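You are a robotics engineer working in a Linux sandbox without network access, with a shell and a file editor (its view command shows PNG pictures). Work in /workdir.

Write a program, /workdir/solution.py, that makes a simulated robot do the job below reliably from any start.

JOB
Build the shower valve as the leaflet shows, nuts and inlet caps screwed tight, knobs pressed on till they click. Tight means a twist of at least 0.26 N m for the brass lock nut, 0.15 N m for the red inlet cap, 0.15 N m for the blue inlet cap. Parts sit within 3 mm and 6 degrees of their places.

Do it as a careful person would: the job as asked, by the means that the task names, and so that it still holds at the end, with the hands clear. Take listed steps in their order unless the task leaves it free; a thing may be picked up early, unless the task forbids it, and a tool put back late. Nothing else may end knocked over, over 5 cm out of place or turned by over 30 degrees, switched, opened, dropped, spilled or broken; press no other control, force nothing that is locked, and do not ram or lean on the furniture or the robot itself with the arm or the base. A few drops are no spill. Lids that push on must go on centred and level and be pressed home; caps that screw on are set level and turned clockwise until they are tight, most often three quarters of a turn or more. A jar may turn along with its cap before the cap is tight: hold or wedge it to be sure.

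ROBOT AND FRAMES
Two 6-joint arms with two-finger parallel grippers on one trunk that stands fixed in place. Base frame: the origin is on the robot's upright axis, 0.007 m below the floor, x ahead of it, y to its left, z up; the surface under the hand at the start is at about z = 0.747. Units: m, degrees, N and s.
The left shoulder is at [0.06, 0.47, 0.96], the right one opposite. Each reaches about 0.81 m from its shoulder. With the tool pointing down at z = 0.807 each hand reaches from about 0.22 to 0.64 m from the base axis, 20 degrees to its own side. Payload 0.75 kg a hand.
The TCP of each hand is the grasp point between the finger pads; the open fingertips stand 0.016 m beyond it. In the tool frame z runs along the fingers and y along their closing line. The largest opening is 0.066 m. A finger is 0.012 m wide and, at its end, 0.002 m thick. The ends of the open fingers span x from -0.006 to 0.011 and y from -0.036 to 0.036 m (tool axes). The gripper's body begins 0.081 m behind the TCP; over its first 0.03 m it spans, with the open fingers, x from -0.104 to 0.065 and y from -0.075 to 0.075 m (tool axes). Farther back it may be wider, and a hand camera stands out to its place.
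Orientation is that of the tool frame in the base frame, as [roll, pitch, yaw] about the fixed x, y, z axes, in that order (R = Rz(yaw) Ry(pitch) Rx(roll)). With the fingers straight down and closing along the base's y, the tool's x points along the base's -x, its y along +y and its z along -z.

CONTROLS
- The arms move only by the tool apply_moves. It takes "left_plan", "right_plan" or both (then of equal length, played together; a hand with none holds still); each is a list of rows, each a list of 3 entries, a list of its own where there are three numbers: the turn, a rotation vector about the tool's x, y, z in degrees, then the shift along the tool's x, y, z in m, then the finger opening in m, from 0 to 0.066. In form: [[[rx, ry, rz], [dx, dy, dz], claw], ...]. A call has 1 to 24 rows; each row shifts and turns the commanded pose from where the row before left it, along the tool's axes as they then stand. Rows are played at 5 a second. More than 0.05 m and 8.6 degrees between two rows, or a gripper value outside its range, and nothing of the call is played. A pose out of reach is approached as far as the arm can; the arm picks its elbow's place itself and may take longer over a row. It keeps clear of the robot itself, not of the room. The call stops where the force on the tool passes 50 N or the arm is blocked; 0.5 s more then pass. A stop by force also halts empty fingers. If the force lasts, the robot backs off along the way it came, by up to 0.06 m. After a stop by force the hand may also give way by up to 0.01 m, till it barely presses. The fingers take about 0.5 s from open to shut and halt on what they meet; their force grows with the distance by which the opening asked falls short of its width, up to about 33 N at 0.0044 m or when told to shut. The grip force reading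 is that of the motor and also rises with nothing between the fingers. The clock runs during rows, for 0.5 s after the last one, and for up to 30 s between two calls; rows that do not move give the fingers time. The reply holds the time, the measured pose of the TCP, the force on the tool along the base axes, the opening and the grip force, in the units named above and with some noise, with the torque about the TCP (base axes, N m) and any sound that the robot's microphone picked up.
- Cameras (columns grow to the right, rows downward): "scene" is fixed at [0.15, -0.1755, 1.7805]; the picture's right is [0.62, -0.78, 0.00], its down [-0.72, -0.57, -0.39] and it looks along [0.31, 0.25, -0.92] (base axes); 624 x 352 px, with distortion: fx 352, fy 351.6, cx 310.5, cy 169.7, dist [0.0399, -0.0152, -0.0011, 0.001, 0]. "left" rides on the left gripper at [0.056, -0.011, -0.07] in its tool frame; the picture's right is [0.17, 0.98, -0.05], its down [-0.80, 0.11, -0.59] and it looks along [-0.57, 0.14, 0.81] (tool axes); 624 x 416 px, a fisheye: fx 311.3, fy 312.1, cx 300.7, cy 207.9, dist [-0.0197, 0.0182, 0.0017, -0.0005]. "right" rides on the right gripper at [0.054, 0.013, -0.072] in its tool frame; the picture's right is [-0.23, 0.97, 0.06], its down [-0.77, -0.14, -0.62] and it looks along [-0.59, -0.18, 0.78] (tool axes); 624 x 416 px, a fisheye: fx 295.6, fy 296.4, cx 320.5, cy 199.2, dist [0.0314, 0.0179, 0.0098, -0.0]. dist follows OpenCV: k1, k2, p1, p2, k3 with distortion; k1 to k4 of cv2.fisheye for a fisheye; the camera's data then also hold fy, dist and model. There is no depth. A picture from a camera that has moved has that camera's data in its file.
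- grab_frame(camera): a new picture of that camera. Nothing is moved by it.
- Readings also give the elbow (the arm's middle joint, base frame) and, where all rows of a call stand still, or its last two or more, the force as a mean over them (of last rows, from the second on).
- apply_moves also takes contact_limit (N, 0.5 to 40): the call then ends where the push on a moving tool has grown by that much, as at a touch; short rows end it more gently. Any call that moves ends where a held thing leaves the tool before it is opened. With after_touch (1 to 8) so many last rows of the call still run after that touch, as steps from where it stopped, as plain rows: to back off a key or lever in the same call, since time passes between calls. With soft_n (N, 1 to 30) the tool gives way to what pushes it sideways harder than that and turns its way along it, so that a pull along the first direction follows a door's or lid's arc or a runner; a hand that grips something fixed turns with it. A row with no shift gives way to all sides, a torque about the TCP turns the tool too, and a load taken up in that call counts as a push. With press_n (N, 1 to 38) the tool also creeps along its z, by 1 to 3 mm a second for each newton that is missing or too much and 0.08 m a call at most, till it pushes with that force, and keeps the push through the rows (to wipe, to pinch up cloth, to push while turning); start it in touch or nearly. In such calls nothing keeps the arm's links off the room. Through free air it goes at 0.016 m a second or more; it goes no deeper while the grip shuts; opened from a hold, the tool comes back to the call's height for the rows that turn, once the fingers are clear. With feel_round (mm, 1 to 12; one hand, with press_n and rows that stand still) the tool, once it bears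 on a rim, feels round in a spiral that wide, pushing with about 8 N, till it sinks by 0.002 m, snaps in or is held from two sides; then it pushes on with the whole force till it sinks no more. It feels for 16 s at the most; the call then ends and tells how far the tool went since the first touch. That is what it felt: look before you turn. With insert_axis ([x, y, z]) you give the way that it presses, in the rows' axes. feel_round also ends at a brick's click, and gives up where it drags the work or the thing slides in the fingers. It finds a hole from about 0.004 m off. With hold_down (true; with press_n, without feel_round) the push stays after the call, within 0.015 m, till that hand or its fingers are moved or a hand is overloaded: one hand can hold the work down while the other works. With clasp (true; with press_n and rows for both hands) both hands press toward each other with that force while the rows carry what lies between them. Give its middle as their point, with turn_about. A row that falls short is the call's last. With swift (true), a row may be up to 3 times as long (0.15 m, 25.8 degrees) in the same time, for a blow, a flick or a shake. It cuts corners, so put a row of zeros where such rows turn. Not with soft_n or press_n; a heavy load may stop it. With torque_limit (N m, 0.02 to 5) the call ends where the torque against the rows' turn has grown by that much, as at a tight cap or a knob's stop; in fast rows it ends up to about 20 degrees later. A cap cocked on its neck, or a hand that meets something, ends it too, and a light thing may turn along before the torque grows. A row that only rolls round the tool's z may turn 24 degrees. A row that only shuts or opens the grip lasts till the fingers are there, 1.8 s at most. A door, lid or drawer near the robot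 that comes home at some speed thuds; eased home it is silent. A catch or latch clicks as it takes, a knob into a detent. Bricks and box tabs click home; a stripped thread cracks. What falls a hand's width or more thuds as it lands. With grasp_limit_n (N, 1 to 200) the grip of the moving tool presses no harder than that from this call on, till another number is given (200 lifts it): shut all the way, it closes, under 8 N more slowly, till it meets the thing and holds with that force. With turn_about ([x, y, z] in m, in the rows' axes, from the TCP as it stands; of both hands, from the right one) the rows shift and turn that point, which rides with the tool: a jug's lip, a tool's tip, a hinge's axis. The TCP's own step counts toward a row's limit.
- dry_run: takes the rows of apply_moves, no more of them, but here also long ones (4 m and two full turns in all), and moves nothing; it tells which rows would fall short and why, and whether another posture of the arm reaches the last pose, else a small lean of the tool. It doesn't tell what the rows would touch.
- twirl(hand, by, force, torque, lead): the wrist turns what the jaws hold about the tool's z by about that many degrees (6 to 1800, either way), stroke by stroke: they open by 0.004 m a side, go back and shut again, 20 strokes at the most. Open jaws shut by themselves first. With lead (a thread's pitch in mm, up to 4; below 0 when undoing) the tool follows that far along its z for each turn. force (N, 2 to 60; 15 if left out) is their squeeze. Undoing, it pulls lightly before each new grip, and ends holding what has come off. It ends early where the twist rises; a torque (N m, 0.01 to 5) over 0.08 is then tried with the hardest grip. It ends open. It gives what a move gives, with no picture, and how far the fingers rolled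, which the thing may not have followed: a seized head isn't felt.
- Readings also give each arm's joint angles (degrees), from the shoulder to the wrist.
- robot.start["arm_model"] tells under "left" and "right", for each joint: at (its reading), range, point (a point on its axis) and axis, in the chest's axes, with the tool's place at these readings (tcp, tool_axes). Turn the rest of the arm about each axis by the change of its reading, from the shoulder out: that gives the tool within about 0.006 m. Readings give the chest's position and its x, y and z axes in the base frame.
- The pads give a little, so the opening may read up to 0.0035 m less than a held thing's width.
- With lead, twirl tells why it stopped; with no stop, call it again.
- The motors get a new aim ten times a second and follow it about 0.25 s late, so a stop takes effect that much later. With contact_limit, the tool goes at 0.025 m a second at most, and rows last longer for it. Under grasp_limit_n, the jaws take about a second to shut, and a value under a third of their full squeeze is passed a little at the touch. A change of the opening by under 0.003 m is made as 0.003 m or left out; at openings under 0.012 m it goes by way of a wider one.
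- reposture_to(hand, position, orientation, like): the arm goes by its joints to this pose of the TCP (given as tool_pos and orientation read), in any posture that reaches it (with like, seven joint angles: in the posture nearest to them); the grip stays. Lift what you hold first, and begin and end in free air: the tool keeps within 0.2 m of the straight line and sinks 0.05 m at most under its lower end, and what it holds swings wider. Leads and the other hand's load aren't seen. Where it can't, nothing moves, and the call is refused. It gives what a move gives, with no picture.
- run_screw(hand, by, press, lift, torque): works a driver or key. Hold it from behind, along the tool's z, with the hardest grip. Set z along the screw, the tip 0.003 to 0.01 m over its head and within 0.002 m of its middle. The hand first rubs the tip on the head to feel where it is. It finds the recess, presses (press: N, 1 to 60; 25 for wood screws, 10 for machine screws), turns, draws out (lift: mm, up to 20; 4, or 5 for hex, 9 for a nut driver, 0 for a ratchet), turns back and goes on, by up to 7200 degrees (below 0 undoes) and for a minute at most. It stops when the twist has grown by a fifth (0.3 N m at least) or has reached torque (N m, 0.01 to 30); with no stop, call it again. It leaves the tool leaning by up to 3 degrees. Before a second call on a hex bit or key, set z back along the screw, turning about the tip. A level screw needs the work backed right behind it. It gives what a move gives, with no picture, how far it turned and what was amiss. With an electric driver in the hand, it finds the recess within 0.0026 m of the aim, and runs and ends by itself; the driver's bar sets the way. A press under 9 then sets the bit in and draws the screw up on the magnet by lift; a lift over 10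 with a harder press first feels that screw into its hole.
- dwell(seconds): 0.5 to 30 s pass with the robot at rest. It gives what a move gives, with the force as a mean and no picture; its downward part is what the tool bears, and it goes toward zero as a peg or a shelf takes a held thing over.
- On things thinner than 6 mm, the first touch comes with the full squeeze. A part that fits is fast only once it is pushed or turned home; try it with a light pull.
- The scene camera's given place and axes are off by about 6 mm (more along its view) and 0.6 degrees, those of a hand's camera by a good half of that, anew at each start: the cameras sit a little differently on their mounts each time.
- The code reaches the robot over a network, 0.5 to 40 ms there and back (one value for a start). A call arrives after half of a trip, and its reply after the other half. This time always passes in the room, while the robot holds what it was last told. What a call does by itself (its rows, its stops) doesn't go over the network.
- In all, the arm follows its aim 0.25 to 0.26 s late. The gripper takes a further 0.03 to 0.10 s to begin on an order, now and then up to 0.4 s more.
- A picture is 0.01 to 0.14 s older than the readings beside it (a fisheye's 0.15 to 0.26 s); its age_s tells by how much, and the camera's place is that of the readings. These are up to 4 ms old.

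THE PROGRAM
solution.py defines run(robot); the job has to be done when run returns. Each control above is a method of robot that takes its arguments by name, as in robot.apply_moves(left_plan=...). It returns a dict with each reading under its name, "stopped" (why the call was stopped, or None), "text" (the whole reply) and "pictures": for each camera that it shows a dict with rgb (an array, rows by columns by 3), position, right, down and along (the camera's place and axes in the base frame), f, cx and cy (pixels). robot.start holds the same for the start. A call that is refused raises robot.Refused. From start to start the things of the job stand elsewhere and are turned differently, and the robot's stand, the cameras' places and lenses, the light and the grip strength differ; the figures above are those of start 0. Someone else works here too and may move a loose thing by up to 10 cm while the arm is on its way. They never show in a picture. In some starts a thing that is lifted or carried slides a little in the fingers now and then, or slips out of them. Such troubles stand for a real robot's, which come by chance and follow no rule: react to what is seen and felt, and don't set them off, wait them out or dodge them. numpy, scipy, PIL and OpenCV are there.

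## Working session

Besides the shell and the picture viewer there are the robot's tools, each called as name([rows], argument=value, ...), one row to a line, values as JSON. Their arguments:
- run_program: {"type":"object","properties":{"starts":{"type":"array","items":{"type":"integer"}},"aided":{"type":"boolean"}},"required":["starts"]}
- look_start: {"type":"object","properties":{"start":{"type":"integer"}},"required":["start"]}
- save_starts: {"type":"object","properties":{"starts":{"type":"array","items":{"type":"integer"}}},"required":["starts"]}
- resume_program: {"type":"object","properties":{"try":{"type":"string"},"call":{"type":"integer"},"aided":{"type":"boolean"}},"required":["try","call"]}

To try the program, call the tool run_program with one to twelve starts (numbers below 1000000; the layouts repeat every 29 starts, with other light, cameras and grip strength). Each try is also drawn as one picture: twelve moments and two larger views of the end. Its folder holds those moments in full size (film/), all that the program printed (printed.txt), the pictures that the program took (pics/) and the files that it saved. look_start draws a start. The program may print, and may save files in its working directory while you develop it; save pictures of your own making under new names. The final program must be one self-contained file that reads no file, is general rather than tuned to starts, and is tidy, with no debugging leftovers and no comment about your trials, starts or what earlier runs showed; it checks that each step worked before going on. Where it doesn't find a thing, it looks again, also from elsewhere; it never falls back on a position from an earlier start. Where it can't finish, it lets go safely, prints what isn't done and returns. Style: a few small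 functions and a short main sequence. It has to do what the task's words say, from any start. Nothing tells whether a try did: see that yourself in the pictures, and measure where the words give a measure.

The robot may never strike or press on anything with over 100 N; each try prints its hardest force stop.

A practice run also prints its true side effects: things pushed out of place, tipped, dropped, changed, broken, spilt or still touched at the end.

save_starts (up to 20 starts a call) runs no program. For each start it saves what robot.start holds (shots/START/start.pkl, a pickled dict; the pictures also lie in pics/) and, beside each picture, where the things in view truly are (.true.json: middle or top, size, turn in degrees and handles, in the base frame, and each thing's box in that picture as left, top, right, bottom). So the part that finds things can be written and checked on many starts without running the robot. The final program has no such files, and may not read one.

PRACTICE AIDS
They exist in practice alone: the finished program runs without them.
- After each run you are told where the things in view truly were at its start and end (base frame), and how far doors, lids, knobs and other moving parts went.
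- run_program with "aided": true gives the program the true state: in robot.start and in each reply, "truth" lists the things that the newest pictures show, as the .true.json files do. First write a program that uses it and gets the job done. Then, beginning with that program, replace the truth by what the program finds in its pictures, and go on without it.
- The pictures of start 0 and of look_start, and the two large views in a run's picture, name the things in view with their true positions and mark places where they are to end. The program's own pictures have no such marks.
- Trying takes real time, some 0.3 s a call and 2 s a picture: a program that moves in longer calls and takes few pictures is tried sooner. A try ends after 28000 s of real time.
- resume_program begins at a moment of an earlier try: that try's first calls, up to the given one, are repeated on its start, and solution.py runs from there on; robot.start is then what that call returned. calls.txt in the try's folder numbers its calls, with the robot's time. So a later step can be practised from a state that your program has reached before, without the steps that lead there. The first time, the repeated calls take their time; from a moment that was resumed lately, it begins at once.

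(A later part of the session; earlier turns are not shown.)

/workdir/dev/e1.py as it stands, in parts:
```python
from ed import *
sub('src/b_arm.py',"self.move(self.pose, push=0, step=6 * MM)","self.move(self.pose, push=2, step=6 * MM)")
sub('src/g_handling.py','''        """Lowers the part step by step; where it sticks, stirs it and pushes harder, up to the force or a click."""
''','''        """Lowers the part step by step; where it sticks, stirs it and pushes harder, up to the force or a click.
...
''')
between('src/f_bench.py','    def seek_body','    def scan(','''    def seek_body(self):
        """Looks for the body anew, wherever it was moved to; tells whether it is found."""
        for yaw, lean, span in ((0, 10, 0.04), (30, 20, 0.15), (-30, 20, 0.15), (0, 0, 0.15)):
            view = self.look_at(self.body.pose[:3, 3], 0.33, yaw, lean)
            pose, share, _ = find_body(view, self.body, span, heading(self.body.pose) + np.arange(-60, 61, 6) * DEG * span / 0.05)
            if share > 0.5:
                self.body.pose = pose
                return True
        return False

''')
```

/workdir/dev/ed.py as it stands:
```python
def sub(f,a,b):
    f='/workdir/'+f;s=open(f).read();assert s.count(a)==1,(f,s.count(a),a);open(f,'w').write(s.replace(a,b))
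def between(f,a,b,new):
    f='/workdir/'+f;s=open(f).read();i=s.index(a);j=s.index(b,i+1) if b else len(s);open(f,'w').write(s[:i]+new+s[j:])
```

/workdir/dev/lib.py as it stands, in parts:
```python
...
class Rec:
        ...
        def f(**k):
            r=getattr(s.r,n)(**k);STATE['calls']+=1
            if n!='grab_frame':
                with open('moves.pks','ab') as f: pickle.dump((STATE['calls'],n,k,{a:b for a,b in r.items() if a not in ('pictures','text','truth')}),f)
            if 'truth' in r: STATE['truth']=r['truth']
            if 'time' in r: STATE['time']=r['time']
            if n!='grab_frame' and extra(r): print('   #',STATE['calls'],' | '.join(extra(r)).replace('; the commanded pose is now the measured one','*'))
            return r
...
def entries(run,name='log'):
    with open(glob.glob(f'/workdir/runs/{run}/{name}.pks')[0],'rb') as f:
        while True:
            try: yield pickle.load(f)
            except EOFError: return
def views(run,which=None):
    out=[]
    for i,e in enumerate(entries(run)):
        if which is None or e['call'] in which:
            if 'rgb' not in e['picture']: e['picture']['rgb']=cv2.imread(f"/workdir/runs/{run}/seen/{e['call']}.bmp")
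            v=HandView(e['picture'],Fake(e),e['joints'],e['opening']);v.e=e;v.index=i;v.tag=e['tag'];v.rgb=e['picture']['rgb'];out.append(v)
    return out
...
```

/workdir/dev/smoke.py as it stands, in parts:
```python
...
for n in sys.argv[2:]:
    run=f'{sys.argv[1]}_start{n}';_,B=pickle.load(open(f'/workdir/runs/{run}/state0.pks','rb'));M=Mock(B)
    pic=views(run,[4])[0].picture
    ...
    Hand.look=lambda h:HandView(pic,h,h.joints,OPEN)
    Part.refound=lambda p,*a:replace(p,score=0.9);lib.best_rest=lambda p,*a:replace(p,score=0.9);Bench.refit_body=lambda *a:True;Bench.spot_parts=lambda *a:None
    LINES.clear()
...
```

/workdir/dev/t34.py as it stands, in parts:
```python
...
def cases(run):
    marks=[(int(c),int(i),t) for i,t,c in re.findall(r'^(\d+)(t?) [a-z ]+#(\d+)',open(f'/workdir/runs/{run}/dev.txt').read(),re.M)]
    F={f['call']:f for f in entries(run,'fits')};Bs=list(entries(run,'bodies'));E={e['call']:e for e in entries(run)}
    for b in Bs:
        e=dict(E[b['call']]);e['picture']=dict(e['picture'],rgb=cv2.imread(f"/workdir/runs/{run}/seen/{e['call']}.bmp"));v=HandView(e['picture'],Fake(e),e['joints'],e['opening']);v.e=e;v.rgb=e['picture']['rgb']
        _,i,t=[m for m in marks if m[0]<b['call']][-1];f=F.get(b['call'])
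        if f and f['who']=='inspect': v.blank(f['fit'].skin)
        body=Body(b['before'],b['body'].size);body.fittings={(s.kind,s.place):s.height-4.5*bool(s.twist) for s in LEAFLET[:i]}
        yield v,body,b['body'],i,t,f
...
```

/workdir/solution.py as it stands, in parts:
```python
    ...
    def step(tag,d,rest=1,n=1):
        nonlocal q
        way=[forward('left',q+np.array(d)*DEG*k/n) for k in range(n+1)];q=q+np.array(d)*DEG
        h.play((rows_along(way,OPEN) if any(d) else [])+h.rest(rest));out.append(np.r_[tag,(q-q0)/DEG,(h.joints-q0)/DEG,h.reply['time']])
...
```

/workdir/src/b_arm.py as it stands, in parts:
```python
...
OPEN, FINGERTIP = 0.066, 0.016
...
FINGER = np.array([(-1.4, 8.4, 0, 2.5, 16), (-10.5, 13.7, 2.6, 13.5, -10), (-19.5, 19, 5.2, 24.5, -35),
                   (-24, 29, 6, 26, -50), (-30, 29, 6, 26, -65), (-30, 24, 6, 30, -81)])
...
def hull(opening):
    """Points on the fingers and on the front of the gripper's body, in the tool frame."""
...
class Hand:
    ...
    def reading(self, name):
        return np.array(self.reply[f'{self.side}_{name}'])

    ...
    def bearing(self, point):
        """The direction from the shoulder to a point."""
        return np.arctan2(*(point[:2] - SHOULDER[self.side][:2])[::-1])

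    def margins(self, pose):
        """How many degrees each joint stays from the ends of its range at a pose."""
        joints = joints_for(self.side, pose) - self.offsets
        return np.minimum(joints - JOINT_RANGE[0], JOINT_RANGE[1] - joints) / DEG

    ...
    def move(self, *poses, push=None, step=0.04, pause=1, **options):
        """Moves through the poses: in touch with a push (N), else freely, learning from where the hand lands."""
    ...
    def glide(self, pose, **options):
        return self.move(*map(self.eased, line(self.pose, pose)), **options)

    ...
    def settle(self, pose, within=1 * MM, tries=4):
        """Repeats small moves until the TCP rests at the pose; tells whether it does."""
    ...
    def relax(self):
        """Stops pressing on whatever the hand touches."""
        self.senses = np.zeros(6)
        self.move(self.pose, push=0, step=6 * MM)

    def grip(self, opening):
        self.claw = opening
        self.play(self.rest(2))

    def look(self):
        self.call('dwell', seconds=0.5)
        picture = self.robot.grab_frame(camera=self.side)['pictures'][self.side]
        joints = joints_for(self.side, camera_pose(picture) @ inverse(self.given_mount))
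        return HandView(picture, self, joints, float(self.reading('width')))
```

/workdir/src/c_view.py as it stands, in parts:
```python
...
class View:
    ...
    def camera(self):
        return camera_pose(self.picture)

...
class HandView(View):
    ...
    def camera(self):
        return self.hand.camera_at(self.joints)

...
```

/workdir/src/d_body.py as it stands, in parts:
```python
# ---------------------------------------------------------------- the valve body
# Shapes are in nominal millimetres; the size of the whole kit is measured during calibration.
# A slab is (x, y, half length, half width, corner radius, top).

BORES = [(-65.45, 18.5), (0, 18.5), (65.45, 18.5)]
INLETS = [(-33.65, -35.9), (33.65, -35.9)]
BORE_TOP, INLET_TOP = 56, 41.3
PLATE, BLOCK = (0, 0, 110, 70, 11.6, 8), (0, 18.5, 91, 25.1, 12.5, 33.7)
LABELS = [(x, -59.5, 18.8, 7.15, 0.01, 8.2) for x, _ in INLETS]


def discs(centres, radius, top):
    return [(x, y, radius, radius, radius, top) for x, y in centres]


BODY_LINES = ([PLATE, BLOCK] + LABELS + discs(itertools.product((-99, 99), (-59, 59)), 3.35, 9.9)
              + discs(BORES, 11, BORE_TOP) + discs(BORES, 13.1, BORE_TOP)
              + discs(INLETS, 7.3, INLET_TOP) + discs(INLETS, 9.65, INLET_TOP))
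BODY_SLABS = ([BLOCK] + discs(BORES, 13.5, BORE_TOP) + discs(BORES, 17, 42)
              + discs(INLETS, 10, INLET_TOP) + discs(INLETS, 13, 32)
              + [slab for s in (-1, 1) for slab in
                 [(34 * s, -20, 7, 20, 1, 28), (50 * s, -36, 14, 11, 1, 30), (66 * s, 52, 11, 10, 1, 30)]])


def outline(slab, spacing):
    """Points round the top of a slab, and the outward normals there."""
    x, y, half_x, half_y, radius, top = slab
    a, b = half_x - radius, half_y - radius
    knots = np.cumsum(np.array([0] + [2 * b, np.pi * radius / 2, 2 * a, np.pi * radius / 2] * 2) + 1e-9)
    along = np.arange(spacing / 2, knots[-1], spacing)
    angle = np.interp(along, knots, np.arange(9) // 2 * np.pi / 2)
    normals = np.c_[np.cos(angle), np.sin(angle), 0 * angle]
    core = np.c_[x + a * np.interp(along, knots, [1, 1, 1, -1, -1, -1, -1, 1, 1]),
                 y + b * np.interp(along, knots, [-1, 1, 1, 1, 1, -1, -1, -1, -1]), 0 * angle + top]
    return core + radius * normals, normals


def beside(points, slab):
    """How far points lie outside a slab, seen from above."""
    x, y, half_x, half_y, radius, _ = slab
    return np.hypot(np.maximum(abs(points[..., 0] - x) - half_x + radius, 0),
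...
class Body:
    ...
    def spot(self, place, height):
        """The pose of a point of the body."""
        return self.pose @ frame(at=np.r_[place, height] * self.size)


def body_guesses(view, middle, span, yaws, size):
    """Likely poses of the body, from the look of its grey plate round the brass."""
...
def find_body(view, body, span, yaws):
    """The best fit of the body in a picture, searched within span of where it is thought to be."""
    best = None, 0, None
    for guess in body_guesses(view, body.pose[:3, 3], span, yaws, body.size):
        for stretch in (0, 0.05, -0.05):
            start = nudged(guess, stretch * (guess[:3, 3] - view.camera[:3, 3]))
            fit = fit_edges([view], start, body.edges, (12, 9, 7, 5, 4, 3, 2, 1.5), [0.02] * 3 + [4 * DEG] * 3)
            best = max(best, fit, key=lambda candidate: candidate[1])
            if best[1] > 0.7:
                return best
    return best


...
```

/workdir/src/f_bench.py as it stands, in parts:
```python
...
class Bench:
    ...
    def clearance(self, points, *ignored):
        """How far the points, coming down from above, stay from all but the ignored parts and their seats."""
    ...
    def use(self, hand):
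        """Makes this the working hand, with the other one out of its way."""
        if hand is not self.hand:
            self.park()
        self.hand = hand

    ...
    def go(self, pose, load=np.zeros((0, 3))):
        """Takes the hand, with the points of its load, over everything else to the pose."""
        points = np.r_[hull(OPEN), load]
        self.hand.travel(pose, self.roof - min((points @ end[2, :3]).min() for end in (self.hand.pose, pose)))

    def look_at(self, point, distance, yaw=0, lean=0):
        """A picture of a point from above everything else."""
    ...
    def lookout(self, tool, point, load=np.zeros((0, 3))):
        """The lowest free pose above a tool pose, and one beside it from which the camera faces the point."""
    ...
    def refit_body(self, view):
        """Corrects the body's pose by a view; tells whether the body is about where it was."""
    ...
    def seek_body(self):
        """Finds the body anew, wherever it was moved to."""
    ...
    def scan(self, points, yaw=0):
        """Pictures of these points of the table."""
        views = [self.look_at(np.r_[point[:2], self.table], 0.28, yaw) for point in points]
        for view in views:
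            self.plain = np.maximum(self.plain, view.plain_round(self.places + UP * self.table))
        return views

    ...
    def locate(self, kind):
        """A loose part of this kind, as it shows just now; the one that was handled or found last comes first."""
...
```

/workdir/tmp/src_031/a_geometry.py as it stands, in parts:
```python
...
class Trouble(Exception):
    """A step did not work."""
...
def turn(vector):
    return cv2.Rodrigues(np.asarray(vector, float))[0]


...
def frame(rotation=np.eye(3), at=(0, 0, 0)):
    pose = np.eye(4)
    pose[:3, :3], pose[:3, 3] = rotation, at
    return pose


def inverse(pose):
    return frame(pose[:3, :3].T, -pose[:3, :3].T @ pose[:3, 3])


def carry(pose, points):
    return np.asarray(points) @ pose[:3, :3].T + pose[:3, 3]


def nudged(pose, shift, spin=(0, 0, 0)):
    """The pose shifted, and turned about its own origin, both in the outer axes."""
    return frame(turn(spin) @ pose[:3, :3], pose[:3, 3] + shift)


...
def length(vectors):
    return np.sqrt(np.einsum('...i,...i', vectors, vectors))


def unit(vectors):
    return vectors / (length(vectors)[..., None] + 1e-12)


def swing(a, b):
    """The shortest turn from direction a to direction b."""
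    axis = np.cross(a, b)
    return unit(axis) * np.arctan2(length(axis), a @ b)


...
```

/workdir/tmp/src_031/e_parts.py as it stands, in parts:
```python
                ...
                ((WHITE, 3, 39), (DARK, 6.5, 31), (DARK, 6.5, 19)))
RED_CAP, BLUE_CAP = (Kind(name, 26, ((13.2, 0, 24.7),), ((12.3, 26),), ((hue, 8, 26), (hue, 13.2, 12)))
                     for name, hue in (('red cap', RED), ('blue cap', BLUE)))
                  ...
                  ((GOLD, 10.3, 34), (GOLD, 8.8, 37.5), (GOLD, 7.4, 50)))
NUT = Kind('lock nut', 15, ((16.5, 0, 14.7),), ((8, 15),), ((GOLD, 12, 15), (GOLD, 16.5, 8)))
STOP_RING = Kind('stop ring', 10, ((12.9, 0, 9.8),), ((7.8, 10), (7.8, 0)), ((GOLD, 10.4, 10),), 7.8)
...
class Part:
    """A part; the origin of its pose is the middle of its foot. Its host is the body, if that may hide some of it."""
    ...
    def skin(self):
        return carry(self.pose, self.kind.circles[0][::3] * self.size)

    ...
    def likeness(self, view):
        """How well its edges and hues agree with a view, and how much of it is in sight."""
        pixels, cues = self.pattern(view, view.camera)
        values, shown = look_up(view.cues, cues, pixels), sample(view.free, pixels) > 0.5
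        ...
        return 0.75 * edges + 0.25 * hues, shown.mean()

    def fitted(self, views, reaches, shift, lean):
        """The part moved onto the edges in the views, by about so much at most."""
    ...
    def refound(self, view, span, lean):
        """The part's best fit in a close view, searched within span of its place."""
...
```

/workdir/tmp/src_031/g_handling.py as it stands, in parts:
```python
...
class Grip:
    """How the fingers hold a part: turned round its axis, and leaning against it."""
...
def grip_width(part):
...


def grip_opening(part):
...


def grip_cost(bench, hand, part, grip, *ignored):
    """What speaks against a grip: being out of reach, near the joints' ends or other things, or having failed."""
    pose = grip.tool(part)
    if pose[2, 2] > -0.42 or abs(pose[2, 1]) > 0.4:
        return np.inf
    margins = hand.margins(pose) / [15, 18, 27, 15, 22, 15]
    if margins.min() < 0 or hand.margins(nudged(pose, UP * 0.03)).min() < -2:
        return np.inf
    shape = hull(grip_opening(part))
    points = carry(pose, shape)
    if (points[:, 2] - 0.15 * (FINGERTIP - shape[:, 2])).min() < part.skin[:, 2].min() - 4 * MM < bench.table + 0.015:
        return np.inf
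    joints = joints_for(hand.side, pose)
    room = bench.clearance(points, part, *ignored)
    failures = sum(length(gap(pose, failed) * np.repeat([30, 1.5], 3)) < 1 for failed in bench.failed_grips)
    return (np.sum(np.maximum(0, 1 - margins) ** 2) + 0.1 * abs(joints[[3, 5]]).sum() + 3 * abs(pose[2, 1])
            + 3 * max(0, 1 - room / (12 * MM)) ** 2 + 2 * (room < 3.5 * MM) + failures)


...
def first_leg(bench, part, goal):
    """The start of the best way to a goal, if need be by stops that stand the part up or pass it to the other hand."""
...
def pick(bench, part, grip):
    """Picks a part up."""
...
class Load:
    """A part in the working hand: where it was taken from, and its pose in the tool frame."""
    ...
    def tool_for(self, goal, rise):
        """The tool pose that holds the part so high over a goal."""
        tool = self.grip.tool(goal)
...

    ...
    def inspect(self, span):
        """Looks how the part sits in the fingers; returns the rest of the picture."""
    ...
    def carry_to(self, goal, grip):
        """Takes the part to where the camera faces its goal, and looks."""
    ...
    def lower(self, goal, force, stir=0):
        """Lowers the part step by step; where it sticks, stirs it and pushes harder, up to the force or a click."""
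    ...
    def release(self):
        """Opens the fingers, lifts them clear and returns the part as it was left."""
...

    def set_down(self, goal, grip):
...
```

```bash
cd /workdir/dev && python - <<'EOF'
s=open('e1.py').read();i=s.index("between('src/f_bench.py'");open('e1.py','w').write(s[:i])
EOF
python e1.py && cat > e2.py <<'EOF'
from ed import *
sub('src/d_body.py',"for guess in body_guesses(view,","for guess in [body.pose] + body_guesses(view,")
between('src/f_bench.py','    def seek_body','    def scan(','''    def seek_body(self):
        """Looks for the body anew, wherever it was moved to; tells whether it is found."""
        for yaw, lean in ((0, 10), (30, 20), (-30, 20)):
            view = self.look_at(self.body.pose[:3, 3], 0.33, yaw, lean)
            pose, share, _ = find_body(view, self.body, 0.15, np.arange(0, 360, 6) * DEG)
            if share > 0.5:
                self.body.pose = nudged(pose, 0, swing(pose[:3, 2], UP))
                return True
        return False

''')
open('/workdir/src/h_build.py','w').write('''# ---------------------------------------------------------------- the valve

@dataclass(frozen=True)
class Seat:
    """Where a part belongs: the heights of its foot (mm) on entering and at rest, and what makes it fast."""
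    kind: Kind
    place: tuple
    entry: float
    height: float
    force: float
    twist: float = 0
    clicks: bool = False

    @property
    def key(self):
        return self.kind, self.place

    def goal(self, body):
        return Part(self.kind, body.spot(self.place, body.fittings.get(self.key, self.height)), body.size, host=body)


LEAFLET = ([Seat(STRAINER, place, INLET_TOP, 13.5, 10) for place in INLETS]
           + [Seat(kind, place, 52.5, 36, 10, twist=0.15) for kind, place in zip((RED_CAP, BLUE_CAP), INLETS)]
           + [Seat(kind, place, BORE_TOP, 19, 25) for kind, place in zip((FLOW, THERMOSTAT, FLOW), BORES)]
           + [Seat(NUT, place, 80, 51.5, 10, twist=0.26) for place in BORES]
           + [Seat(STOP_RING, BORES[1], 92, 62.4, 20)]
           + [Seat(SLEEVE, place, 72, 34.4, 20) for place in BORES]
           + [Seat(TRIM_RING, place, 78, 56, 25) for place in BORES]
           + [Seat(kind, place, 92, 79.5, 20, clicks=True)
              for kind, place in zip((FLOW_KNOB, HEAT_KNOB, FLOW_KNOB), BORES)])
PITCH, THREAD = 1.5, 5


def insert(bench, load, seat, grip):
    """Sets a held part on its seat and pushes it home; tells whether it went home."""
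    if not bench.refit_body(load.carry_to(seat.goal(bench.body), grip)):
        if not bench.seek_body():
            return False
        bench.refit_body(load.carry_to(seat.goal(bench.body), grip))
    rise = (seat.entry + 6 - seat.height) * bench.body.size
    for span in (4, 12, 12):
        load.hand.settle(load.tool_for(seat.goal(bench.body), rise + (span - 4) * MM), 2 * MM, 2)
        bench.refit_body(load.inspect(span * MM))
        goal = seat.goal(bench.body)
        load.hand.settle(load.tool_for(goal, rise - 2 * MM))
        if load.lower(goal, seat.force, 3.5 * MM) < 4.5 * MM:
            return True
    return False


def face_seat(bench, seat, grip):
    """A close view of a seat, with the body found in it, and a free pose above the seat."""
    for _ in range(2):
        goal = seat.goal(bench.body)
        above, aside = bench.lookout(grip.tool(goal), goal.middle)
        bench.hand.claw = OPEN
        bench.go(aside)
        view = bench.hand.look()
        if bench.refit_body(view) or not bench.seek_body():
            break
    return view, nudged(above, seat.goal(bench.body).middle - goal.middle)


def sits_right(bench, seat, grip):
    """Whether the part shows on its seat: close up, or else from both sides."""
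    def shows(view):
        goal = seat.goal(bench.body)
        seen, ray = goal.refound(view, 8 * MM, 2 * DEG), unit(goal.middle - view.camera[:3, 3])
        miss = seen.middle - goal.middle
        return seen.score > 0.42 and length(miss - 0.7 * ray * (miss @ ray)) < 3.5 * MM

    def side_view(yaw):
        view = bench.look_at(seat.goal(bench.body).middle, 0.19, yaw, -10)
        bench.refit_body(view)
        return view

    return shows(face_seat(bench, seat, grip)[0]) or all(shows(side_view(yaw)) for yaw in (50, -50))


def press(bench, seat, grip):
    """Presses on a knob's top with the fingertips until it clicks."""
    hand, knob = bench.hand, seat.goal(bench.body)
    tool = grip.tool(knob)
    tip = np.array([np.clip(3.5 - 40 * tool[2, 0], *FINGER[0, :2]) * MM, 0, FINGERTIP])
    tool = nudged(tool, knob.at(knob.kind.height) - carry(tool, tip))
    hand.claw = 0.014
    bench.go(nudged(tool, UP * 0.02))
    hand.settle(nudged(tool, UP * 0.009))
    Load(bench, knob, grip, inverse(tool) @ knob.pose).lower(knob, 35)
    hand.glide(nudged(tool, UP * 0.02), step=0.01)
    if 'snap' not in hand.sounds:
        raise Trouble(f'the {seat.kind.name} does not click')


def stroke(bench, hand, part, lean):
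    """The longest clockwise run of grips round a part, five degrees apart, that leave the arm room to work."""
    def roomy(grip):
        return (hand.margins(grip.tool(part)) > [0, 5, 10, 0, 0, 0]).all() and grip_cost(bench, hand, part, grip) < 3.2

    grips = [Grip(hand.bearing(part.middle) + yaw * DEG, lean) for yaw in range(150, -151, -5)]
    return max((list(run) for free, run in itertools.groupby(grips, roomy) if free), key=len, default=[])


def best_stroke(bench, seat):
    """The hand and the grips with which a part is best turned."""
    part = seat.goal(bench.body)
    part = replace(part, pose=bench.body.spot(seat.place, seat.height - THREAD / 2))
    strokes = {(hand, lean): stroke(bench, hand, part, lean * DEG) for hand in bench.hands for lean in range(0, 56, 5)}
    ways = [way for way, grips in strokes.items() if len(grips) > 4]
    if not ways:
        raise Trouble(f'there is no room to turn the {seat.kind.name}')
    hand, lean = max(ways, key=lambda way: min(len(strokes[way]), 24) + 2 * (way[0] is bench.hand) - way[1] / 4)
    return hand, strokes[hand, lean]


def follow_body(bench):
    if not bench.refit_body(bench.hand.look()):
        raise Trouble('the valve body has shifted')


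def turning(bench, seat, grips):
    """Turns a part on and on, stroke by stroke, and tells the twist after each small step."""
    def poses(some):
        return [grip.tool(seat.goal(bench.body)) for grip in some]

    hand, heights, at, snug = bench.hand, bench.body.fittings, len(grips) // 2, False
    _, above = face_seat(bench, seat, grips[at])
    hand.claw = opening = grip_opening(seat.goal(bench.body))
    hand.settle(above, 2 * MM, 2)
    hand.settle(*poses([grips[at]]), 2 * MM, 2)
    for _ in range(0, 5 * 360, 5 * len(grips[1:])):
        hand.move(*poses(grips[at::-1]))
        follow_body(bench)
        hand.settle(*poses(grips[:1]))
        hand.grip(0)
        if hand.reading('width') < 0.6 * grip_width(seat.goal(bench.body)):
            raise Trouble(f'the fingers have missed the {seat.kind.name}')
        at = 0
        while at < len(grips) - 1 and hand.reading('width') > 0.6 * grip_width(seat.goal(bench.body)):
            ahead = grips[at + 1:at + (2 if snug else 3)]
            at += len(ahead)
            heights[seat.key] = max(seat.height - THREAD, heights[seat.key] - PITCH * len(ahead) / 72)
            hand.move(*poses(ahead), push=10 if snug else 3, pause=2)
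            twist = hand.reading('moment')[2]
            snug = twist > 0.15
            if twist > 0.25:
                follow_body(bench)
            slant = np.sin(grips[at].lean) * np.sin(grips[at].yaw - hand.bearing(hand.pose[:3, 3]))
            yield twist - 0.3 * abs(slant)
        hand.relax()
        hand.grip(opening)


def tighten(bench, seat):
    """Screws a part down until its twist is well over the one asked for, or has stayed over it for a while."""
    hand, grips = best_stroke(bench, seat)
    bench.use(hand)
    strained = 0
    for twist in turning(bench, seat, grips):
        strained += twist > seat.twist + 0.08
        if twist > seat.twist + 0.22 or strained > 6:
            return hand.let_go()
    raise Trouble(f'the {seat.kind.name} does not get tight')


def place(bench, seat):
    """Brings a part one leg nearer to its seat; once it sits there, it counts as one of the body's fittings."""
    goal = seat.goal(bench.body)
    part = bench.locate(seat.kind)
    leg = first_leg(bench, part, goal)
    bench.use(leg.hand)
    load = pick(bench, part, leg.taking)
    if leg.goal is not goal:
        return load.set_down(leg.goal, leg.setting)
    if not insert(bench, load, seat, leg.setting):
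        bench.failed_grips.append(leg.setting.tool(goal))
        load.set_down(load.origin, leg.taking)
        raise Trouble(f'the {seat.kind.name} does not go home')
    part = load.release()
    if not sits_right(bench, seat, leg.setting):
        raise Trouble(f'the {seat.kind.name} does not sit right')
    if seat.clicks and 'snap' not in bench.hand.sounds:
        press(bench, seat, leg.setting)
    bench.loose.remove(part)
    bench.body.fittings[seat.key] = seat.height


def mount(bench, seat):
    """One step of the leaflet, tried again where something goes wrong."""
    for _ in range(10):
        try:
            if seat.key not in bench.body.fittings:
                place(bench, seat)
            if seat.key in bench.body.fittings:
                return seat.twist and tighten(bench, seat)
        except Trouble as trouble:
            print(f'Trying again: {trouble}.')
            bench.hand.let_go()
            bench.seek_body()
    raise Trouble(f'the {seat.kind.name} is not fitted')


''')
sub('src/b_arm.py','''    def look(self):''','''    def let_go(self):
        """Opens the fingers where they are, just enough, and lifts them clear."""
        self.relax()
        self.grip(min(OPEN, max(self.claw, self.reading('width') + 14 * MM * (self.claw == 0))))
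        self.glide(nudged(self.pose, UP * 0.05), step=0.01)

    def look(self):''')
EOF
python e2.py; echo "Body.fittings={}" >> lib.py; sed -i 's/;M=Mock(B)$/;M=Mock(B);B.body.fittings={};B.body.__dict__.pop("slabs",0)/' smoke.py; sed -i 's/;Bench.spot_parts=lambda \*a:None/;Bench.spot_parts=lambda *a:None;Bench.seek_body=lambda *a:True/' smoke.py; time python smoke.py 031 7 8; python ov.py 031_20:229,264,267,276,351,355,361,431,435,441,467,470 && echo ok
```

```text
7 674 l1.7/36 l0.8/16 l1.6/32 l0.9/16 l3.2/48 l1.8/40 l1.9/40 l4.8/56 l1.8/32 l1.0/20 l1.9/32 r2.3/44 r1.3/32 r0.6/12 r3.2/44 r1.3/24 r0.8/-16 r1.9/40 r1.0/28 r0.6/16 ['left 80 lean 45', 'left 120 lean 20', 'right 20 lean 45', 'right 70 lean 25', 'right 110 lean 15']
8 652 l0.8/16 l1.0/20 l0.8/16 l1.0/20 l0.1/0 l0.2/4 l0.2/4 l0.0/0 l0.1/0 l0.4/4 l0.1/0 r0.9/20 r0.5/12 r1.4/32 r0.0/0 r0.6/12 r1.5/32 r0.1/0 r0.5/12 r1.4/32 ['right 85 lean 0', 'right 110 lean 15', 'left 300 lean 0', 'left 300 lean 0', 'left 300 lean 0']
ok
real	1m2.216s
user	1m0.652s
sys	0m0.376s
```

View /workdir/tmp/a.png

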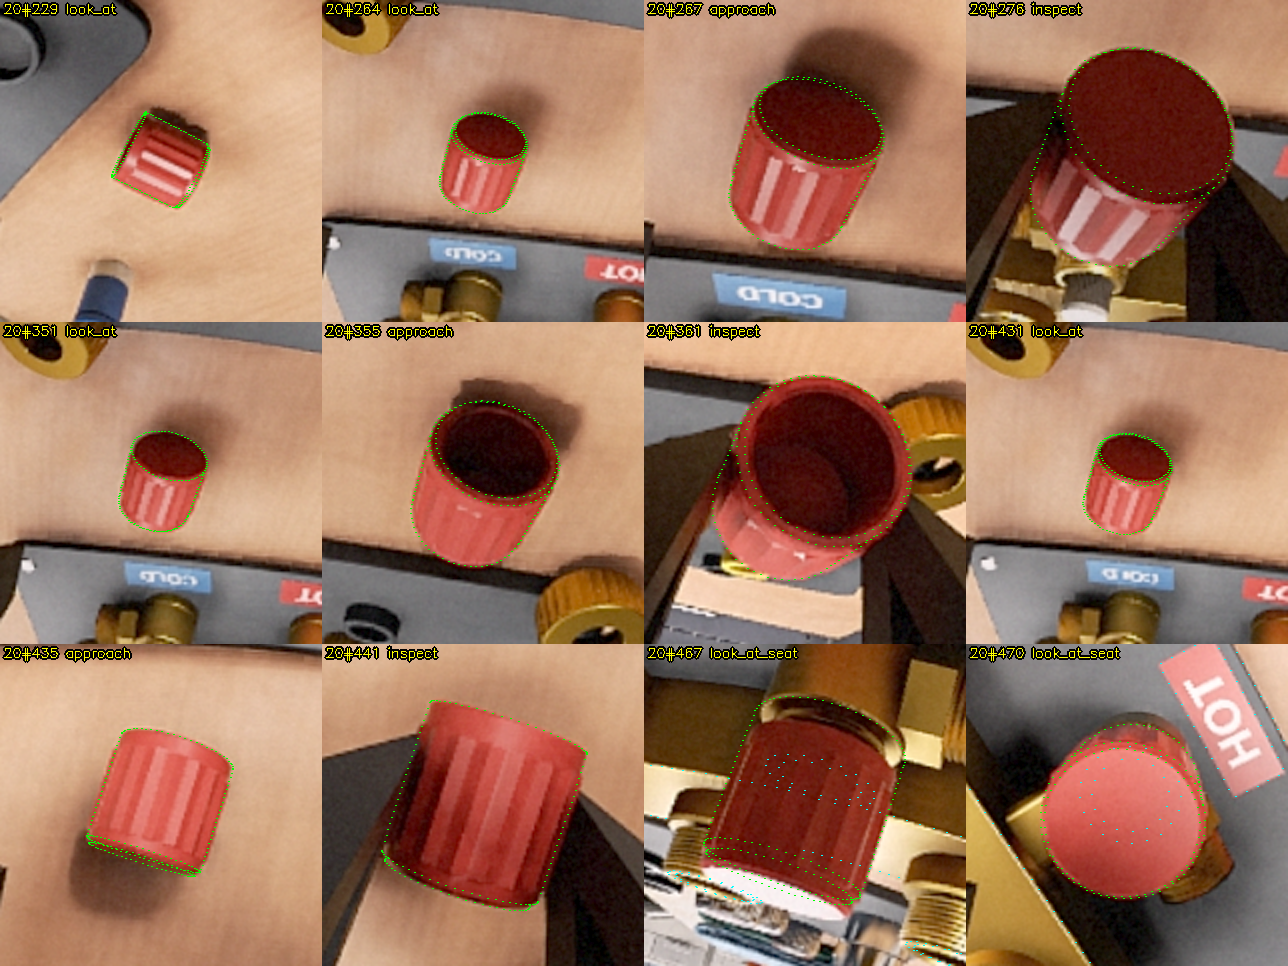

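```bash
cd /workdir/dev && python lg.py 031_start20 2 2 -v | cut -c1-330 | head -70
```

```text
== 031_start20
2 red cap #219
  exam #229 2.4,1.4,-2.1 t 87.8 s 0.83 at 607.1,479.3 low 0.7
  leg left cost 0.4 lean 88 yaws 20 120 dist 0.55 0.44 STOP 410.0,210.0,753.3 cpu 20.5
  appr #232 -1.1,0.0,1.9 t 87.6 s 0.75 w 65.6
  insp #240 -0.2,0.3,-0.8 t 87.3 s 0.86 w 25.3
  insp #243 0.0,0.2,-0.1 t 89.2 s 0.81 w 25.3
  lower #245 0:1.1,-0.3,15.6/1 0:0.8,-0.3,10.8/2 0:0.9,0.2,6.0/1 0:1.2,-0.0,3.6/6 0:1.4,-0.2,3.6/11 0:1.4,-0.4,3.4/5 
  exam #264 -1.0,0.1,-0.7 t 89.6 s 0.81 at 410.4,209.7 low -0.5
  leg left cost 2.2 lean -64 yaws -60 130 dist 0.44 0.54  cpu 0.6
  appr #267 0.4,-0.5,-0.3 t 90.6 s 0.80 w 65.9
  insp #276 0.5,-0.4,0.3 t 89.2 s 0.83 w 25.0
  insp #281 -0.0,0.1,0.4 t 0.5 s 0.91 w 25.0
      body 2.0,-0.5,-0.0,-0.1 0.72 
  insp #285 0.0,0.1,-0.0 t 0.5 s 0.88 w 25.0
      body -0.4,-0.2,0.6,0.3 0.65 
  lower #286 0:0.3,-0.5,14.6/1 0:0.5,-0.6,8.9/2 0:0.4,-0.9,6.4/4 0:1.5,-0.8,6.7/10 5:2.9,-2.6,6.2/4 10:2.6,-1.6,6.4/6 0:2.6,-1.6,6.2/0 
  insp #297 0.0,0.1,0.1 t 0.8 s 0.84 w 25.0
      body -0.1,0.2,-0.0,0.0 0.67 
      unsettled #301 -0.4,-1.2,-0.4 Fz 0.5
  lower #301 0:-0.2,-1.0,15.5/2 0:0.6,-1.2,11.0/1 0:0.6,-1.1,7.0/2 0:1.6,-0.8,6.7/9 5:1.6,-1.1,6.2/4 10:3.4,-1.9,6.3/7 0:3.4,-2.2,6.2/0 
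  insp #312 -0.0,-0.3,-0.4 t 0.5 s 0.86 w 25.0
      body 0.1,-0.1,0.1,-0.0 0.67 
      unsettled #316 -0.4,-1.0,1.2 Fz -1.3
  lower #316 0:-1.9,-0.8,17.1/2 0:-1.0,-0.6,13.6/1 0:-1.4,-0.6,9.7/2 0:-0.7,-0.8,6.0/2 0:0.8,-1.0,5.9/9 5:0.6,-1.1,5.7/7 10:1.7,-1.9,5.8/6 0:1.7,-1.9,5.7/0 
  insp #330 0.0,0.0,0.1 t 91.0 s 0.86 w 25.0
  lower #332 0:0.3,1.3,14.8/1 0:0.3,1.2,10.6/2 0:1.2,0.9,8.0/1 0:0.6,0.5,6.2/6 0:1.0,0.3,6.2/12 0:0.9,0.1,6.3/3 
!! Trying again: the red cap does not go home.
  exam #351 -7.4,0.2,-0.4 t 89.2 s 0.82 at 404.3,209.5 low -1.7
  leg left cost 2.8 lean -52 yaws 120 -150 dist 0.43 0.54  cpu 0.6
  appr #355 -0.8,0.8,-0.2 t 91.8 s 0.80 w 65.9
  insp #361 -0.8,0.4,-0.3 t 90.1 s 0.83 w 25.0
  insp #366 -0.1,0.1,0.4 t 1.4 s 0.81 w 25.0
      body -0.8,0.9,-0.5,-0.1 0.76 
  insp #370 -0.1,0.1,0.2 t 0.3 s 0.87 w 25.0
      body 0.0,-0.3,0.9,0.1 0.76 
  lower #372 0:0.3,0.4,16.8/3 0:1.2,-0.3,16.7/7 5:0.9,-1.5,16.5/5 10:0.1,-0.8,16.2/7 0:0.0,-1.1,16.4/3 
  insp #381 -0.0,0.0,0.1 t 0.4 s 0.86 w 25.0
      body -0.1,0.1,-0.7,0.0 0.79 
      unsettled #385 0.1,-1.9,0.5 Fz -0.2
  lower #385 0:-0.2,-0.7,17.4/3 0:0.9,-1.3,17.5/7 5:-0.1,-1.3,17.1/6 10:-1.2,-1.0,17.0/9 0:-1.5,-0.9,17.0/2 
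  insp #394 0.1,-0.1,-0.1 t 0.1 s 0.85 w 25.0
      body -0.0,-0.1,-0.0,-0.0 0.77 
      unsettled #398 -0.7,-1.4,-0.4 Fz 1.5
  lower #398 0:-0.8,-1.6,17.1/4 0:0.4,-2.5,17.4/7 5:-0.4,-2.3,17.0/6 10:-1.8,-1.3,16.9/7 0:-1.8,-1.8,17.0/1 
  insp #409 -0.0,0.5,-0.1 t 93.2 s 0.82 w 25.0
  lower #412 0:-0.0,-0.9,14.0/1 0:-0.3,-0.7,8.6/1 0:-0.2,-0.7,5.9/6 0:0.0,-0.8,5.9/10 0:0.1,-1.0,5.7/4 
!! Trying again: the red cap does not go home.
  exam #431 1.6,-0.9,0.7 t 89.9 s 0.81 at 405.1,208.4 low -1.1
  leg left cost 2.2 lean 64 yaws 120 -60 dist 0.43 0.54  cpu 0.7
  appr #435 -0.2,-0.2,0.8 t 90.7 s 0.78 w 65.9
  insp #441 -0.4,0.6,0.0 t 87.1 s 0.80 w 25.0
  insp #445 0.2,0.0,-0.0 t 1.0 s 0.76 w 25.0
      body 1.6,-2.3,-0.5,0.4 0.66 
  insp #449 -0.1,0.1,-0.1 t 0.7 s 0.76 w 25.0
      body -0.4,1.3,0.3,-0.5 0.66 
      unsettled #453 -0.8,-0.8,0.1 Fz 1.3
  lower #453 0:-1.4,-0.4,15.5/1 0:-2.1,-0.5,11.0/2 0:-1.6,-0.4,7.4/1 0:-0.7,-0.7,5.3/4 0:-0.3,-0.6,5.3/8 5:-0.0,-0.2,1.1/2 5:0.2,-0.2,1.2/13 10:0.2,-0.3,1.3/19 0:0.1,-0.4,1.1/3 
      body 0.7,-0.6,0.5,-0.2 0.60 
  look #467 -0.8,2.9,-1.7 t 1.1 s 0.56 w 65.9
2t red cap #467
  stroke left 300 lean 0
[b-1.5,1.2,-0.1]   look #470 -0.2,0.0,0.5 t 1.2 s 0.87 w 65.9
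[b-0.1,-0.8,-0.1] 140:0.01 130:0.05 120:0.00 110:-0.01 100:0.02 90:0.06 80:0.00 70:0.02 60:0.03 50:0.05 40:0.04 30:0.05 20:0.06 10:0.02 0:-0.02 350:0.00 340:-0.03 330:0.03 320:-0.01 310:0.04 300:0.01 290:0.01 280:0.02 270:0.00 260:0.05 250:0.00 240:0.06 230:0.03 220:0.06 210:0.04 |w25.0 f1 l0| [b0.0,-0.2,0.0] 140:-0.02 130:0.04 
```

```bash
cd /workdir/dev && cat > lw.py <<'EOF'
"""lw.py runs...: heights during each lowering, by kind"""
import sys,re,glob,collections
R=collections.defaultdict(list)
for a in sys.argv[1:]:
  for d in sorted(glob.glob(f'/workdir/runs/{a}')):
    txt=open(d+'/dev.txt').read();txt=re.sub(r'   !#\d+\s+snap\n','*',txt)
    for l in txt.split('\n'):
        m=re.match(r'(\d+)t? ([a-z ]+) #',l)
        if m: kind=m.group(2).replace('red ','').replace('blue ','').split()[-1]+('T' if 'trim' in l else '')
        if l.startswith('  lower'):
            st=re.findall(r'(\d+):(\S+),(\S+),(\S+)/(-?\d+)',l);h=[float(s[3]) for s in st]
            stuck=[i for i in range(1,len(h)-1) if h[i-1]-h[i]<1.5 and h[i]>3]
            if stuck: i=stuck[0];R[kind].append('%s:(%s,%s)%.0f x%d p%s>%.1f'%(d.split('start')[1],st[i-1][1],st[i-1][2],h[i],len(stuck),st[stuck[-1]+1][0],min(h)))
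            else: R[kind].append('%.1f'%min(h))
for k,v in R.items(): print(k,' | '.join(v))
EOF
python lw.py 029_start0 '031_*'
```

```text
strainer 0.2 | 0:(0.8,-0.5)5 x1 p5>0.9 | 10:(-1.0,0.4)27 x1 p5>-1.8 | 0.7 | -2.9 | -0.6 | 22:(1.3,0.1)30 x1 p5>-0.3 | -0.3 | 0.6 | 3:(0.3,-0.2)26 x1 p5>0.4 | -0.0 | 7:(-0.5,-0.7)29 x1 p5>-1.4 | 7:(0.6,-1.0)29 x1 p5>-0.8 | -1.9 | -0.7 | -0.4
cap 0:(0.1,3.9)9 x1 p5>0.8 | 0:(2.1,0.1)13 x1 p5>1.1 | 10:(0.6,-0.5)4 x1 p5>1.1 | 10:(2.1,-0.7)5 x1 p5>1.1 | 20:(1.2,-0.0)4 x1 p0>3.4 | 20:(0.4,-0.9)7 x3 p0>6.2 | 20:(0.6,-1.1)7 x3 p0>6.2 | 20:(-0.7,-0.8)6 x3 p0>5.7 | 20:(0.6,0.5)6 x1 p0>6.2 | 20:(0.3,0.4)17 x3 p0>16.2 | 20:(-0.2,-0.7)18 x3 p0>17.0 | 20:(-0.8,-1.6)17 x3 p0>16.9 | 20:(-0.2,-0.7)6 x1 p0>5.7 | 20:(-0.7,-0.7)5 x1 p5>1.1 | -0.1 | 22:(0.9,-0.5)5 x1 p5>-0.2 | 22:(0.8,-1.6)6 x1 p5>0.3 | -0.7 | -0.3 | 7:(-2.3,2.7)12 x1 p5>-0.5 | 7:(-1.5,3.5)16 x1 p5>-1.5 | -0.6 | 8:(1.2,-2.2)6 x1 p5>0.1
cartridge 0:(0.1,0.1)36 x9 p5>0.9 | 0:(-0.2,0.3)32 x7 p5>-0.4 | 0:(1.5,0.2)37 x8 p5>1.0 | 10:(0.8,-0.7)39 x4 p5>0.7 | 10:(1.0,-0.1)40 x4 p5>1.0 | 10:(0.9,-0.3)36 x1 p5>1.5 | 20:(0.5,-0.3)38 x3 p5>1.1 | 20:(1.0,-0.2)36 x4 p20>1.7 | 20:(0.3,0.3)35 x2 p10>-0.5 | 22:(0.0,-0.2)3 x1 p5>-7.8 | 22:(-0.0,-0.0)41 x6 p5>-5.4 | 22:(0.8,-0.7)31 x3 p5>-5.7 | 3:(1.7,-0.6)36 x1 p5>-0.2 | 3:(1.0,-0.3)33 x4 p5>1.1 | 3:(0.2,0.2)7 x1 p5>-0.7 | 8:(1.4,-1.0)43 x7 p0>32.0 | 8:(0.8,-0.6)44 x5 p5>-0.4
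nut -1.4 | 0:(0.5,-1.0)5 x1 p5>-1.0 | 0:(0.3,-0.1)6 x1 p5>-0.4 | 0.6 | 0.6 | 2.6 | 20:(-0.6,0.2)20 x1 p5>1.1 | 0.3 | 20:(1.0,-0.0)4 x1 p5>-0.9 | -1.7 | -1.2 | -0.1 | 0.1 | 3:(-0.1,-1.2)5 x1 p5>0.0 | 3:(-2.8,3.4)27 x4 p0>17.6 | 3:(-1.6,0.9)18 x1 p5>0.6
ring -2.8 | 10:(-0.4,-1.6)16 x1 p5>-0.6 | -0.0 | -1.8
sleeve 0:(-0.2,1.5)26 x1 p5>-0.4 | -0.3 | -0.8 | 0.4 | 0.3 | -0.2 | -0.7 | 1.7 | 20:(0.9,0.4)28 x1 p5>-0.1 | -1.5 | -1.8 | 22:(-0.8,0.8)4 x1 p0>4.3 | -1.8 | 22:(0.6,1.7)12 x1 p5>-1.2 | -2.0
ringT -2.0 | 0:(1.2,3.1)23 x1 p10>-1.9 | 0:(-2.2,-3.2)12 x1 p5>-0.9 | 0.2 | -0.5 | 10:(0.9,1.0)13 x1 p5>-2.6 | 20:(0.0,0.5)22 x1 p5>-0.5 | 20:(1.2,-0.7)23 x1 p5>-0.6 | -0.9 | -7.7 | 22:(-0.7,2.1)12 x1 p5>-5.9 | -6.5
knob 0:(-0.3,-1.7)11 x1 p5>0.2 | 0:(0.5,0.2)10 x1 p5>-0.3 | 1.3 | 1.4 | 0.1 | 2.5 | -0.2 | 1.4 | -0.8 | 20:(0.0,0.7)11 x1 p5>-0.2 | 22:(-0.4,0.4)14 x1 p5>1.4 | 0.1 | 22:(0.9,0.5)13 x1 p5>-0.2 | 22:(1.3,1.3)14 x1 p5>0.3 | 0.5
```

```bash
cd /workdir/dev && cat > e3.py <<'EOF'
from ed import *
sub('src/g_handling.py',"< part.skin[:, 2].min() - 4 * MM < bench.table + 0.015:","< min(part.skin[:, 2].min() - 4 * MM, bench.table):")
EOF
cat > t40.py <<'EOF'
from lib import *
run='031_start20';_,B=pickle.load(open(f'/workdir/runs/{run}/state2.pks','rb'));h=B.hands[0]
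for c,n,k,r in entries(run,'moves'):
    if c in (289,290,291,459): h.reply=r;p=carry(h.pose,hull(0.026));print(c,(p[:,2].min()-B.table)/MM,hull(0.026)[p[:,2].argmin()]/MM)
print([round((p.skin[:,2].min()-B.table)/MM,1) for p in B.loose])
F={f['call']:f for f in entries(run,'fits') if f['who']=='examine'};calls=[e['call'] for e in entries(run)]
for c in (229,264,351,431):
    i=calls.index(c);V=views(run,calls[i-2:i+1]);p=F[c]['fit']
    for rims in (((12.3,26),),((12.3,26),(10.5,0))):
        out=[]
        for flip in (0,1):
            q=replace(p,kind=replace(p.kind,rims=rims),pose=p.pose@frame(turn(Y*np.pi),UP*26*p.size) if flip else p.pose,host=None).fitted(V,(4,3,2,2),6*MM,8*DEG)
            out.append((q.pose[:2,2].round(1),np.array([q.fitted([v],(3,2,1.5),MM,DEG).likeness(v)[0] for v in V])))
        print(c,len(rims),out)
EOF
python t40.py
```

```text
289 0.9468871389015643 [-104.   30.  -76.]
290 1.0310902113929155 [-104.   30.  -76.]
291 0.6125231681137766 [-104.   30.  -76.]
459 38.952482450126055 [ 65. -30. -76.]
[np.float64(2.4), np.float64(0.7), np.float64(2.9), np.float64(8.1), np.float64(9.3), np.float64(6.8), np.float64(6.4), np.float64(-5.5), np.float64(6.3), np.float64(-0.2), np.float64(6.5), np.float64(-0.0), np.float64(3.5), np.float64(5.4), np.float64(7.7), np.float64(8.2), np.float64(8.6), np.float64(8.6)]
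229 1 [(array([0.9, 0.4]), array([0.87, 0.94, 0.79])), (array([-0.9, -0.4]), array([0.82, 0.92, 0.73]))]
229 2 [(array([0.9, 0.4]), array([0.89, 0.94, 0.8 ])), (array([-0.9, -0.4]), array([0.82, 0.92, 0.73]))]
264 1 [(array([0.1, 1. ]), array([0.76, 0.85, 0.92])), (array([-0.1, -1. ]), array([0.78, 0.81, 0.93]))]
264 2 [(array([0.1, 1. ]), array([0.76, 0.84, 0.92])), (array([-0.1, -1. ]), array([0.8 , 0.81, 0.83]))]
351 1 [(array([-0.1, -1. ]), array([0.8 , 0.83, 0.93])), (array([0.1, 1. ]), array([0.77, 0.85, 0.92]))]
351 2 [(array([-0.1, -1. ]), array([0.8 , 0.83, 0.81])), (array([0.1, 1. ]), array([0.77, 0.87, 0.92]))]
431 1 [(array([0.1, 1. ]), array([0.76, 0.84, 0.94])), (array([-0.1, -1. ]), array([0.79, 0.8 , 0.94]))]
431 2 [(array([0.1, 1. ]), array([0.76, 0.84, 0.94])), (array([-0.1, -1. ]), array([0.79, 0.8 , 0.83]))]
```

```bash
cd /workdir/dev && cat >> e3.py <<'EOF'
sub('src/e_parts.py',"((13.2, 0, 24.7),), ((12.3, 26),), ((hue, 8, 26), (hue, 13.2, 12)))","((13.2, 0, 24.7),), ((12.3, 26), (10.5, 0)), ((hue, 8, 26), (hue, 13.2, 12)))")
sub('src/e_parts.py',"((8, 15),), ((GOLD","((8, 15), (13.7, 0)), ((GOLD")
EOF
python e3.py; cat > t41.py <<'EOF'
from lib import *
run='031_start7';_,B=pickle.load(open(f'/workdir/runs/{run}/state0.pks','rb'));B.body.fittings={s.key:s.height-4*bool(s.twist) for s in LEAFLET[:8]}
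s=LEAFLET[7];p=s.goal(B.body)
for h in B.hands:
    print(h.side,length((p.middle-SHOULDER[h.side])[:2]))
    for lean in range(30,70,5):
        gs=[Grip(h.bearing(p.middle)+y*DEG,lean*DEG) for y in range(-45,46,15)]
        print(lean,' '.join('%.0f/%.0f/%.1f/%d'%(*h.margins(g.tool(p))[1:3],grip_cost(B,h,p,g),B.clearance(carry(g.tool(p),hull(grip_opening(p))),p)/MM) for g in gs))
EOF
python t41.py
```

```text
left 0.7398403739289742
30 -9/-18/inf/17 -9/-18/inf/10 -9/-18/inf/1 -9/-18/inf/4 -9/-18/inf/9 -9/-18/inf/13 -9/-18/inf/13
35 -10/-18/inf/17 -10/-18/inf/10 -10/-18/inf/1 -10/-18/inf/0 -10/-18/inf/6 -10/-18/inf/11 -10/-18/inf/11
40 -11/-18/inf/17 -11/-18/inf/10 -11/-18/inf/2 -11/-18/inf/-2 -11/-18/inf/3 -11/-18/inf/10 -11/-18/inf/10
45 -12/-18/inf/17 -12/-18/inf/10 -4/-3/inf/1 -1/4/inf/-2 -4/-3/inf/0 -12/-18/inf/6 -12/-18/inf/7
50 -13/-18/inf/16 -13/-18/inf/10 1/9/7.0/0 3/14/7.2/-1 1/9/7.1/-1 -13/-18/inf/4 -13/-18/inf/4
55 -14/-18/inf/12 -6/-2/inf/10 3/16/6.4/0 5/21/9.7/-5 3/16/8.1/-3 -6/-2/inf/2 -14/-18/inf/0
60 -16/-18/inf/11 -4/6/inf/9 4/22/7.0/-1 6/26/inf/-5 4/22/8.1/-3 -4/6/inf/0 -16/-18/inf/0
65 -17/-18/inf/5 -3/11/inf/8 4/25/6.9/-1 6/30/inf/-5 4/25/8.3/-3 -3/11/inf/-1 -17/-18/inf/-1
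right 0.700716944100768
30 -9/-18/inf/13 -9/-18/inf/13 -6/-12/inf/6 -2/-4/inf/1 -6/-13/inf/8 -9/-18/inf/15 -9/-18/inf/18
35 -10/-18/inf/11 -4/-7/inf/9 4/8/2.7/3 5/12/6.4/-1 4/8/1.6/7 -4/-8/inf/16 -10/-18/inf/19
40 -11/-18/inf/9 2/7/2.1/6 8/18/5.7/0 9/22/6.6/-2 8/18/0.9/7 2/7/1.5/15 -11/-18/inf/20
45 -12/-18/inf/6 5/16/1.7/5 10/26/6.0/-1 11/29/5.9/-1 10/26/0.7/7 5/16/0.9/15 -12/-18/inf/20
50 -5/-2/inf/4 7/22/4.5/2 11/31/6.5/-1 13/34/7.4/-2 11/31/1.0/7 7/22/0.7/16 -5/-2/inf/21
55 -3/5/inf/2 7/26/4.6/2 12/36/8.4/-4 14/39/inf/-5 12/36/1.2/7 7/26/0.6/15 -3/5/inf/21
60 -3/9/inf/0 7/30/4.8/1 12/39/8.1/-3 14/43/inf/-5 12/39/1.4/7 7/30/0.7/15 -3/9/inf/21
65 -3/11/inf/-1 7/32/6.3/-1 12/42/8.8/-4 13/45/inf/-4 12/42/1.5/6 7/32/0.7/15 -3/11/inf/21
```

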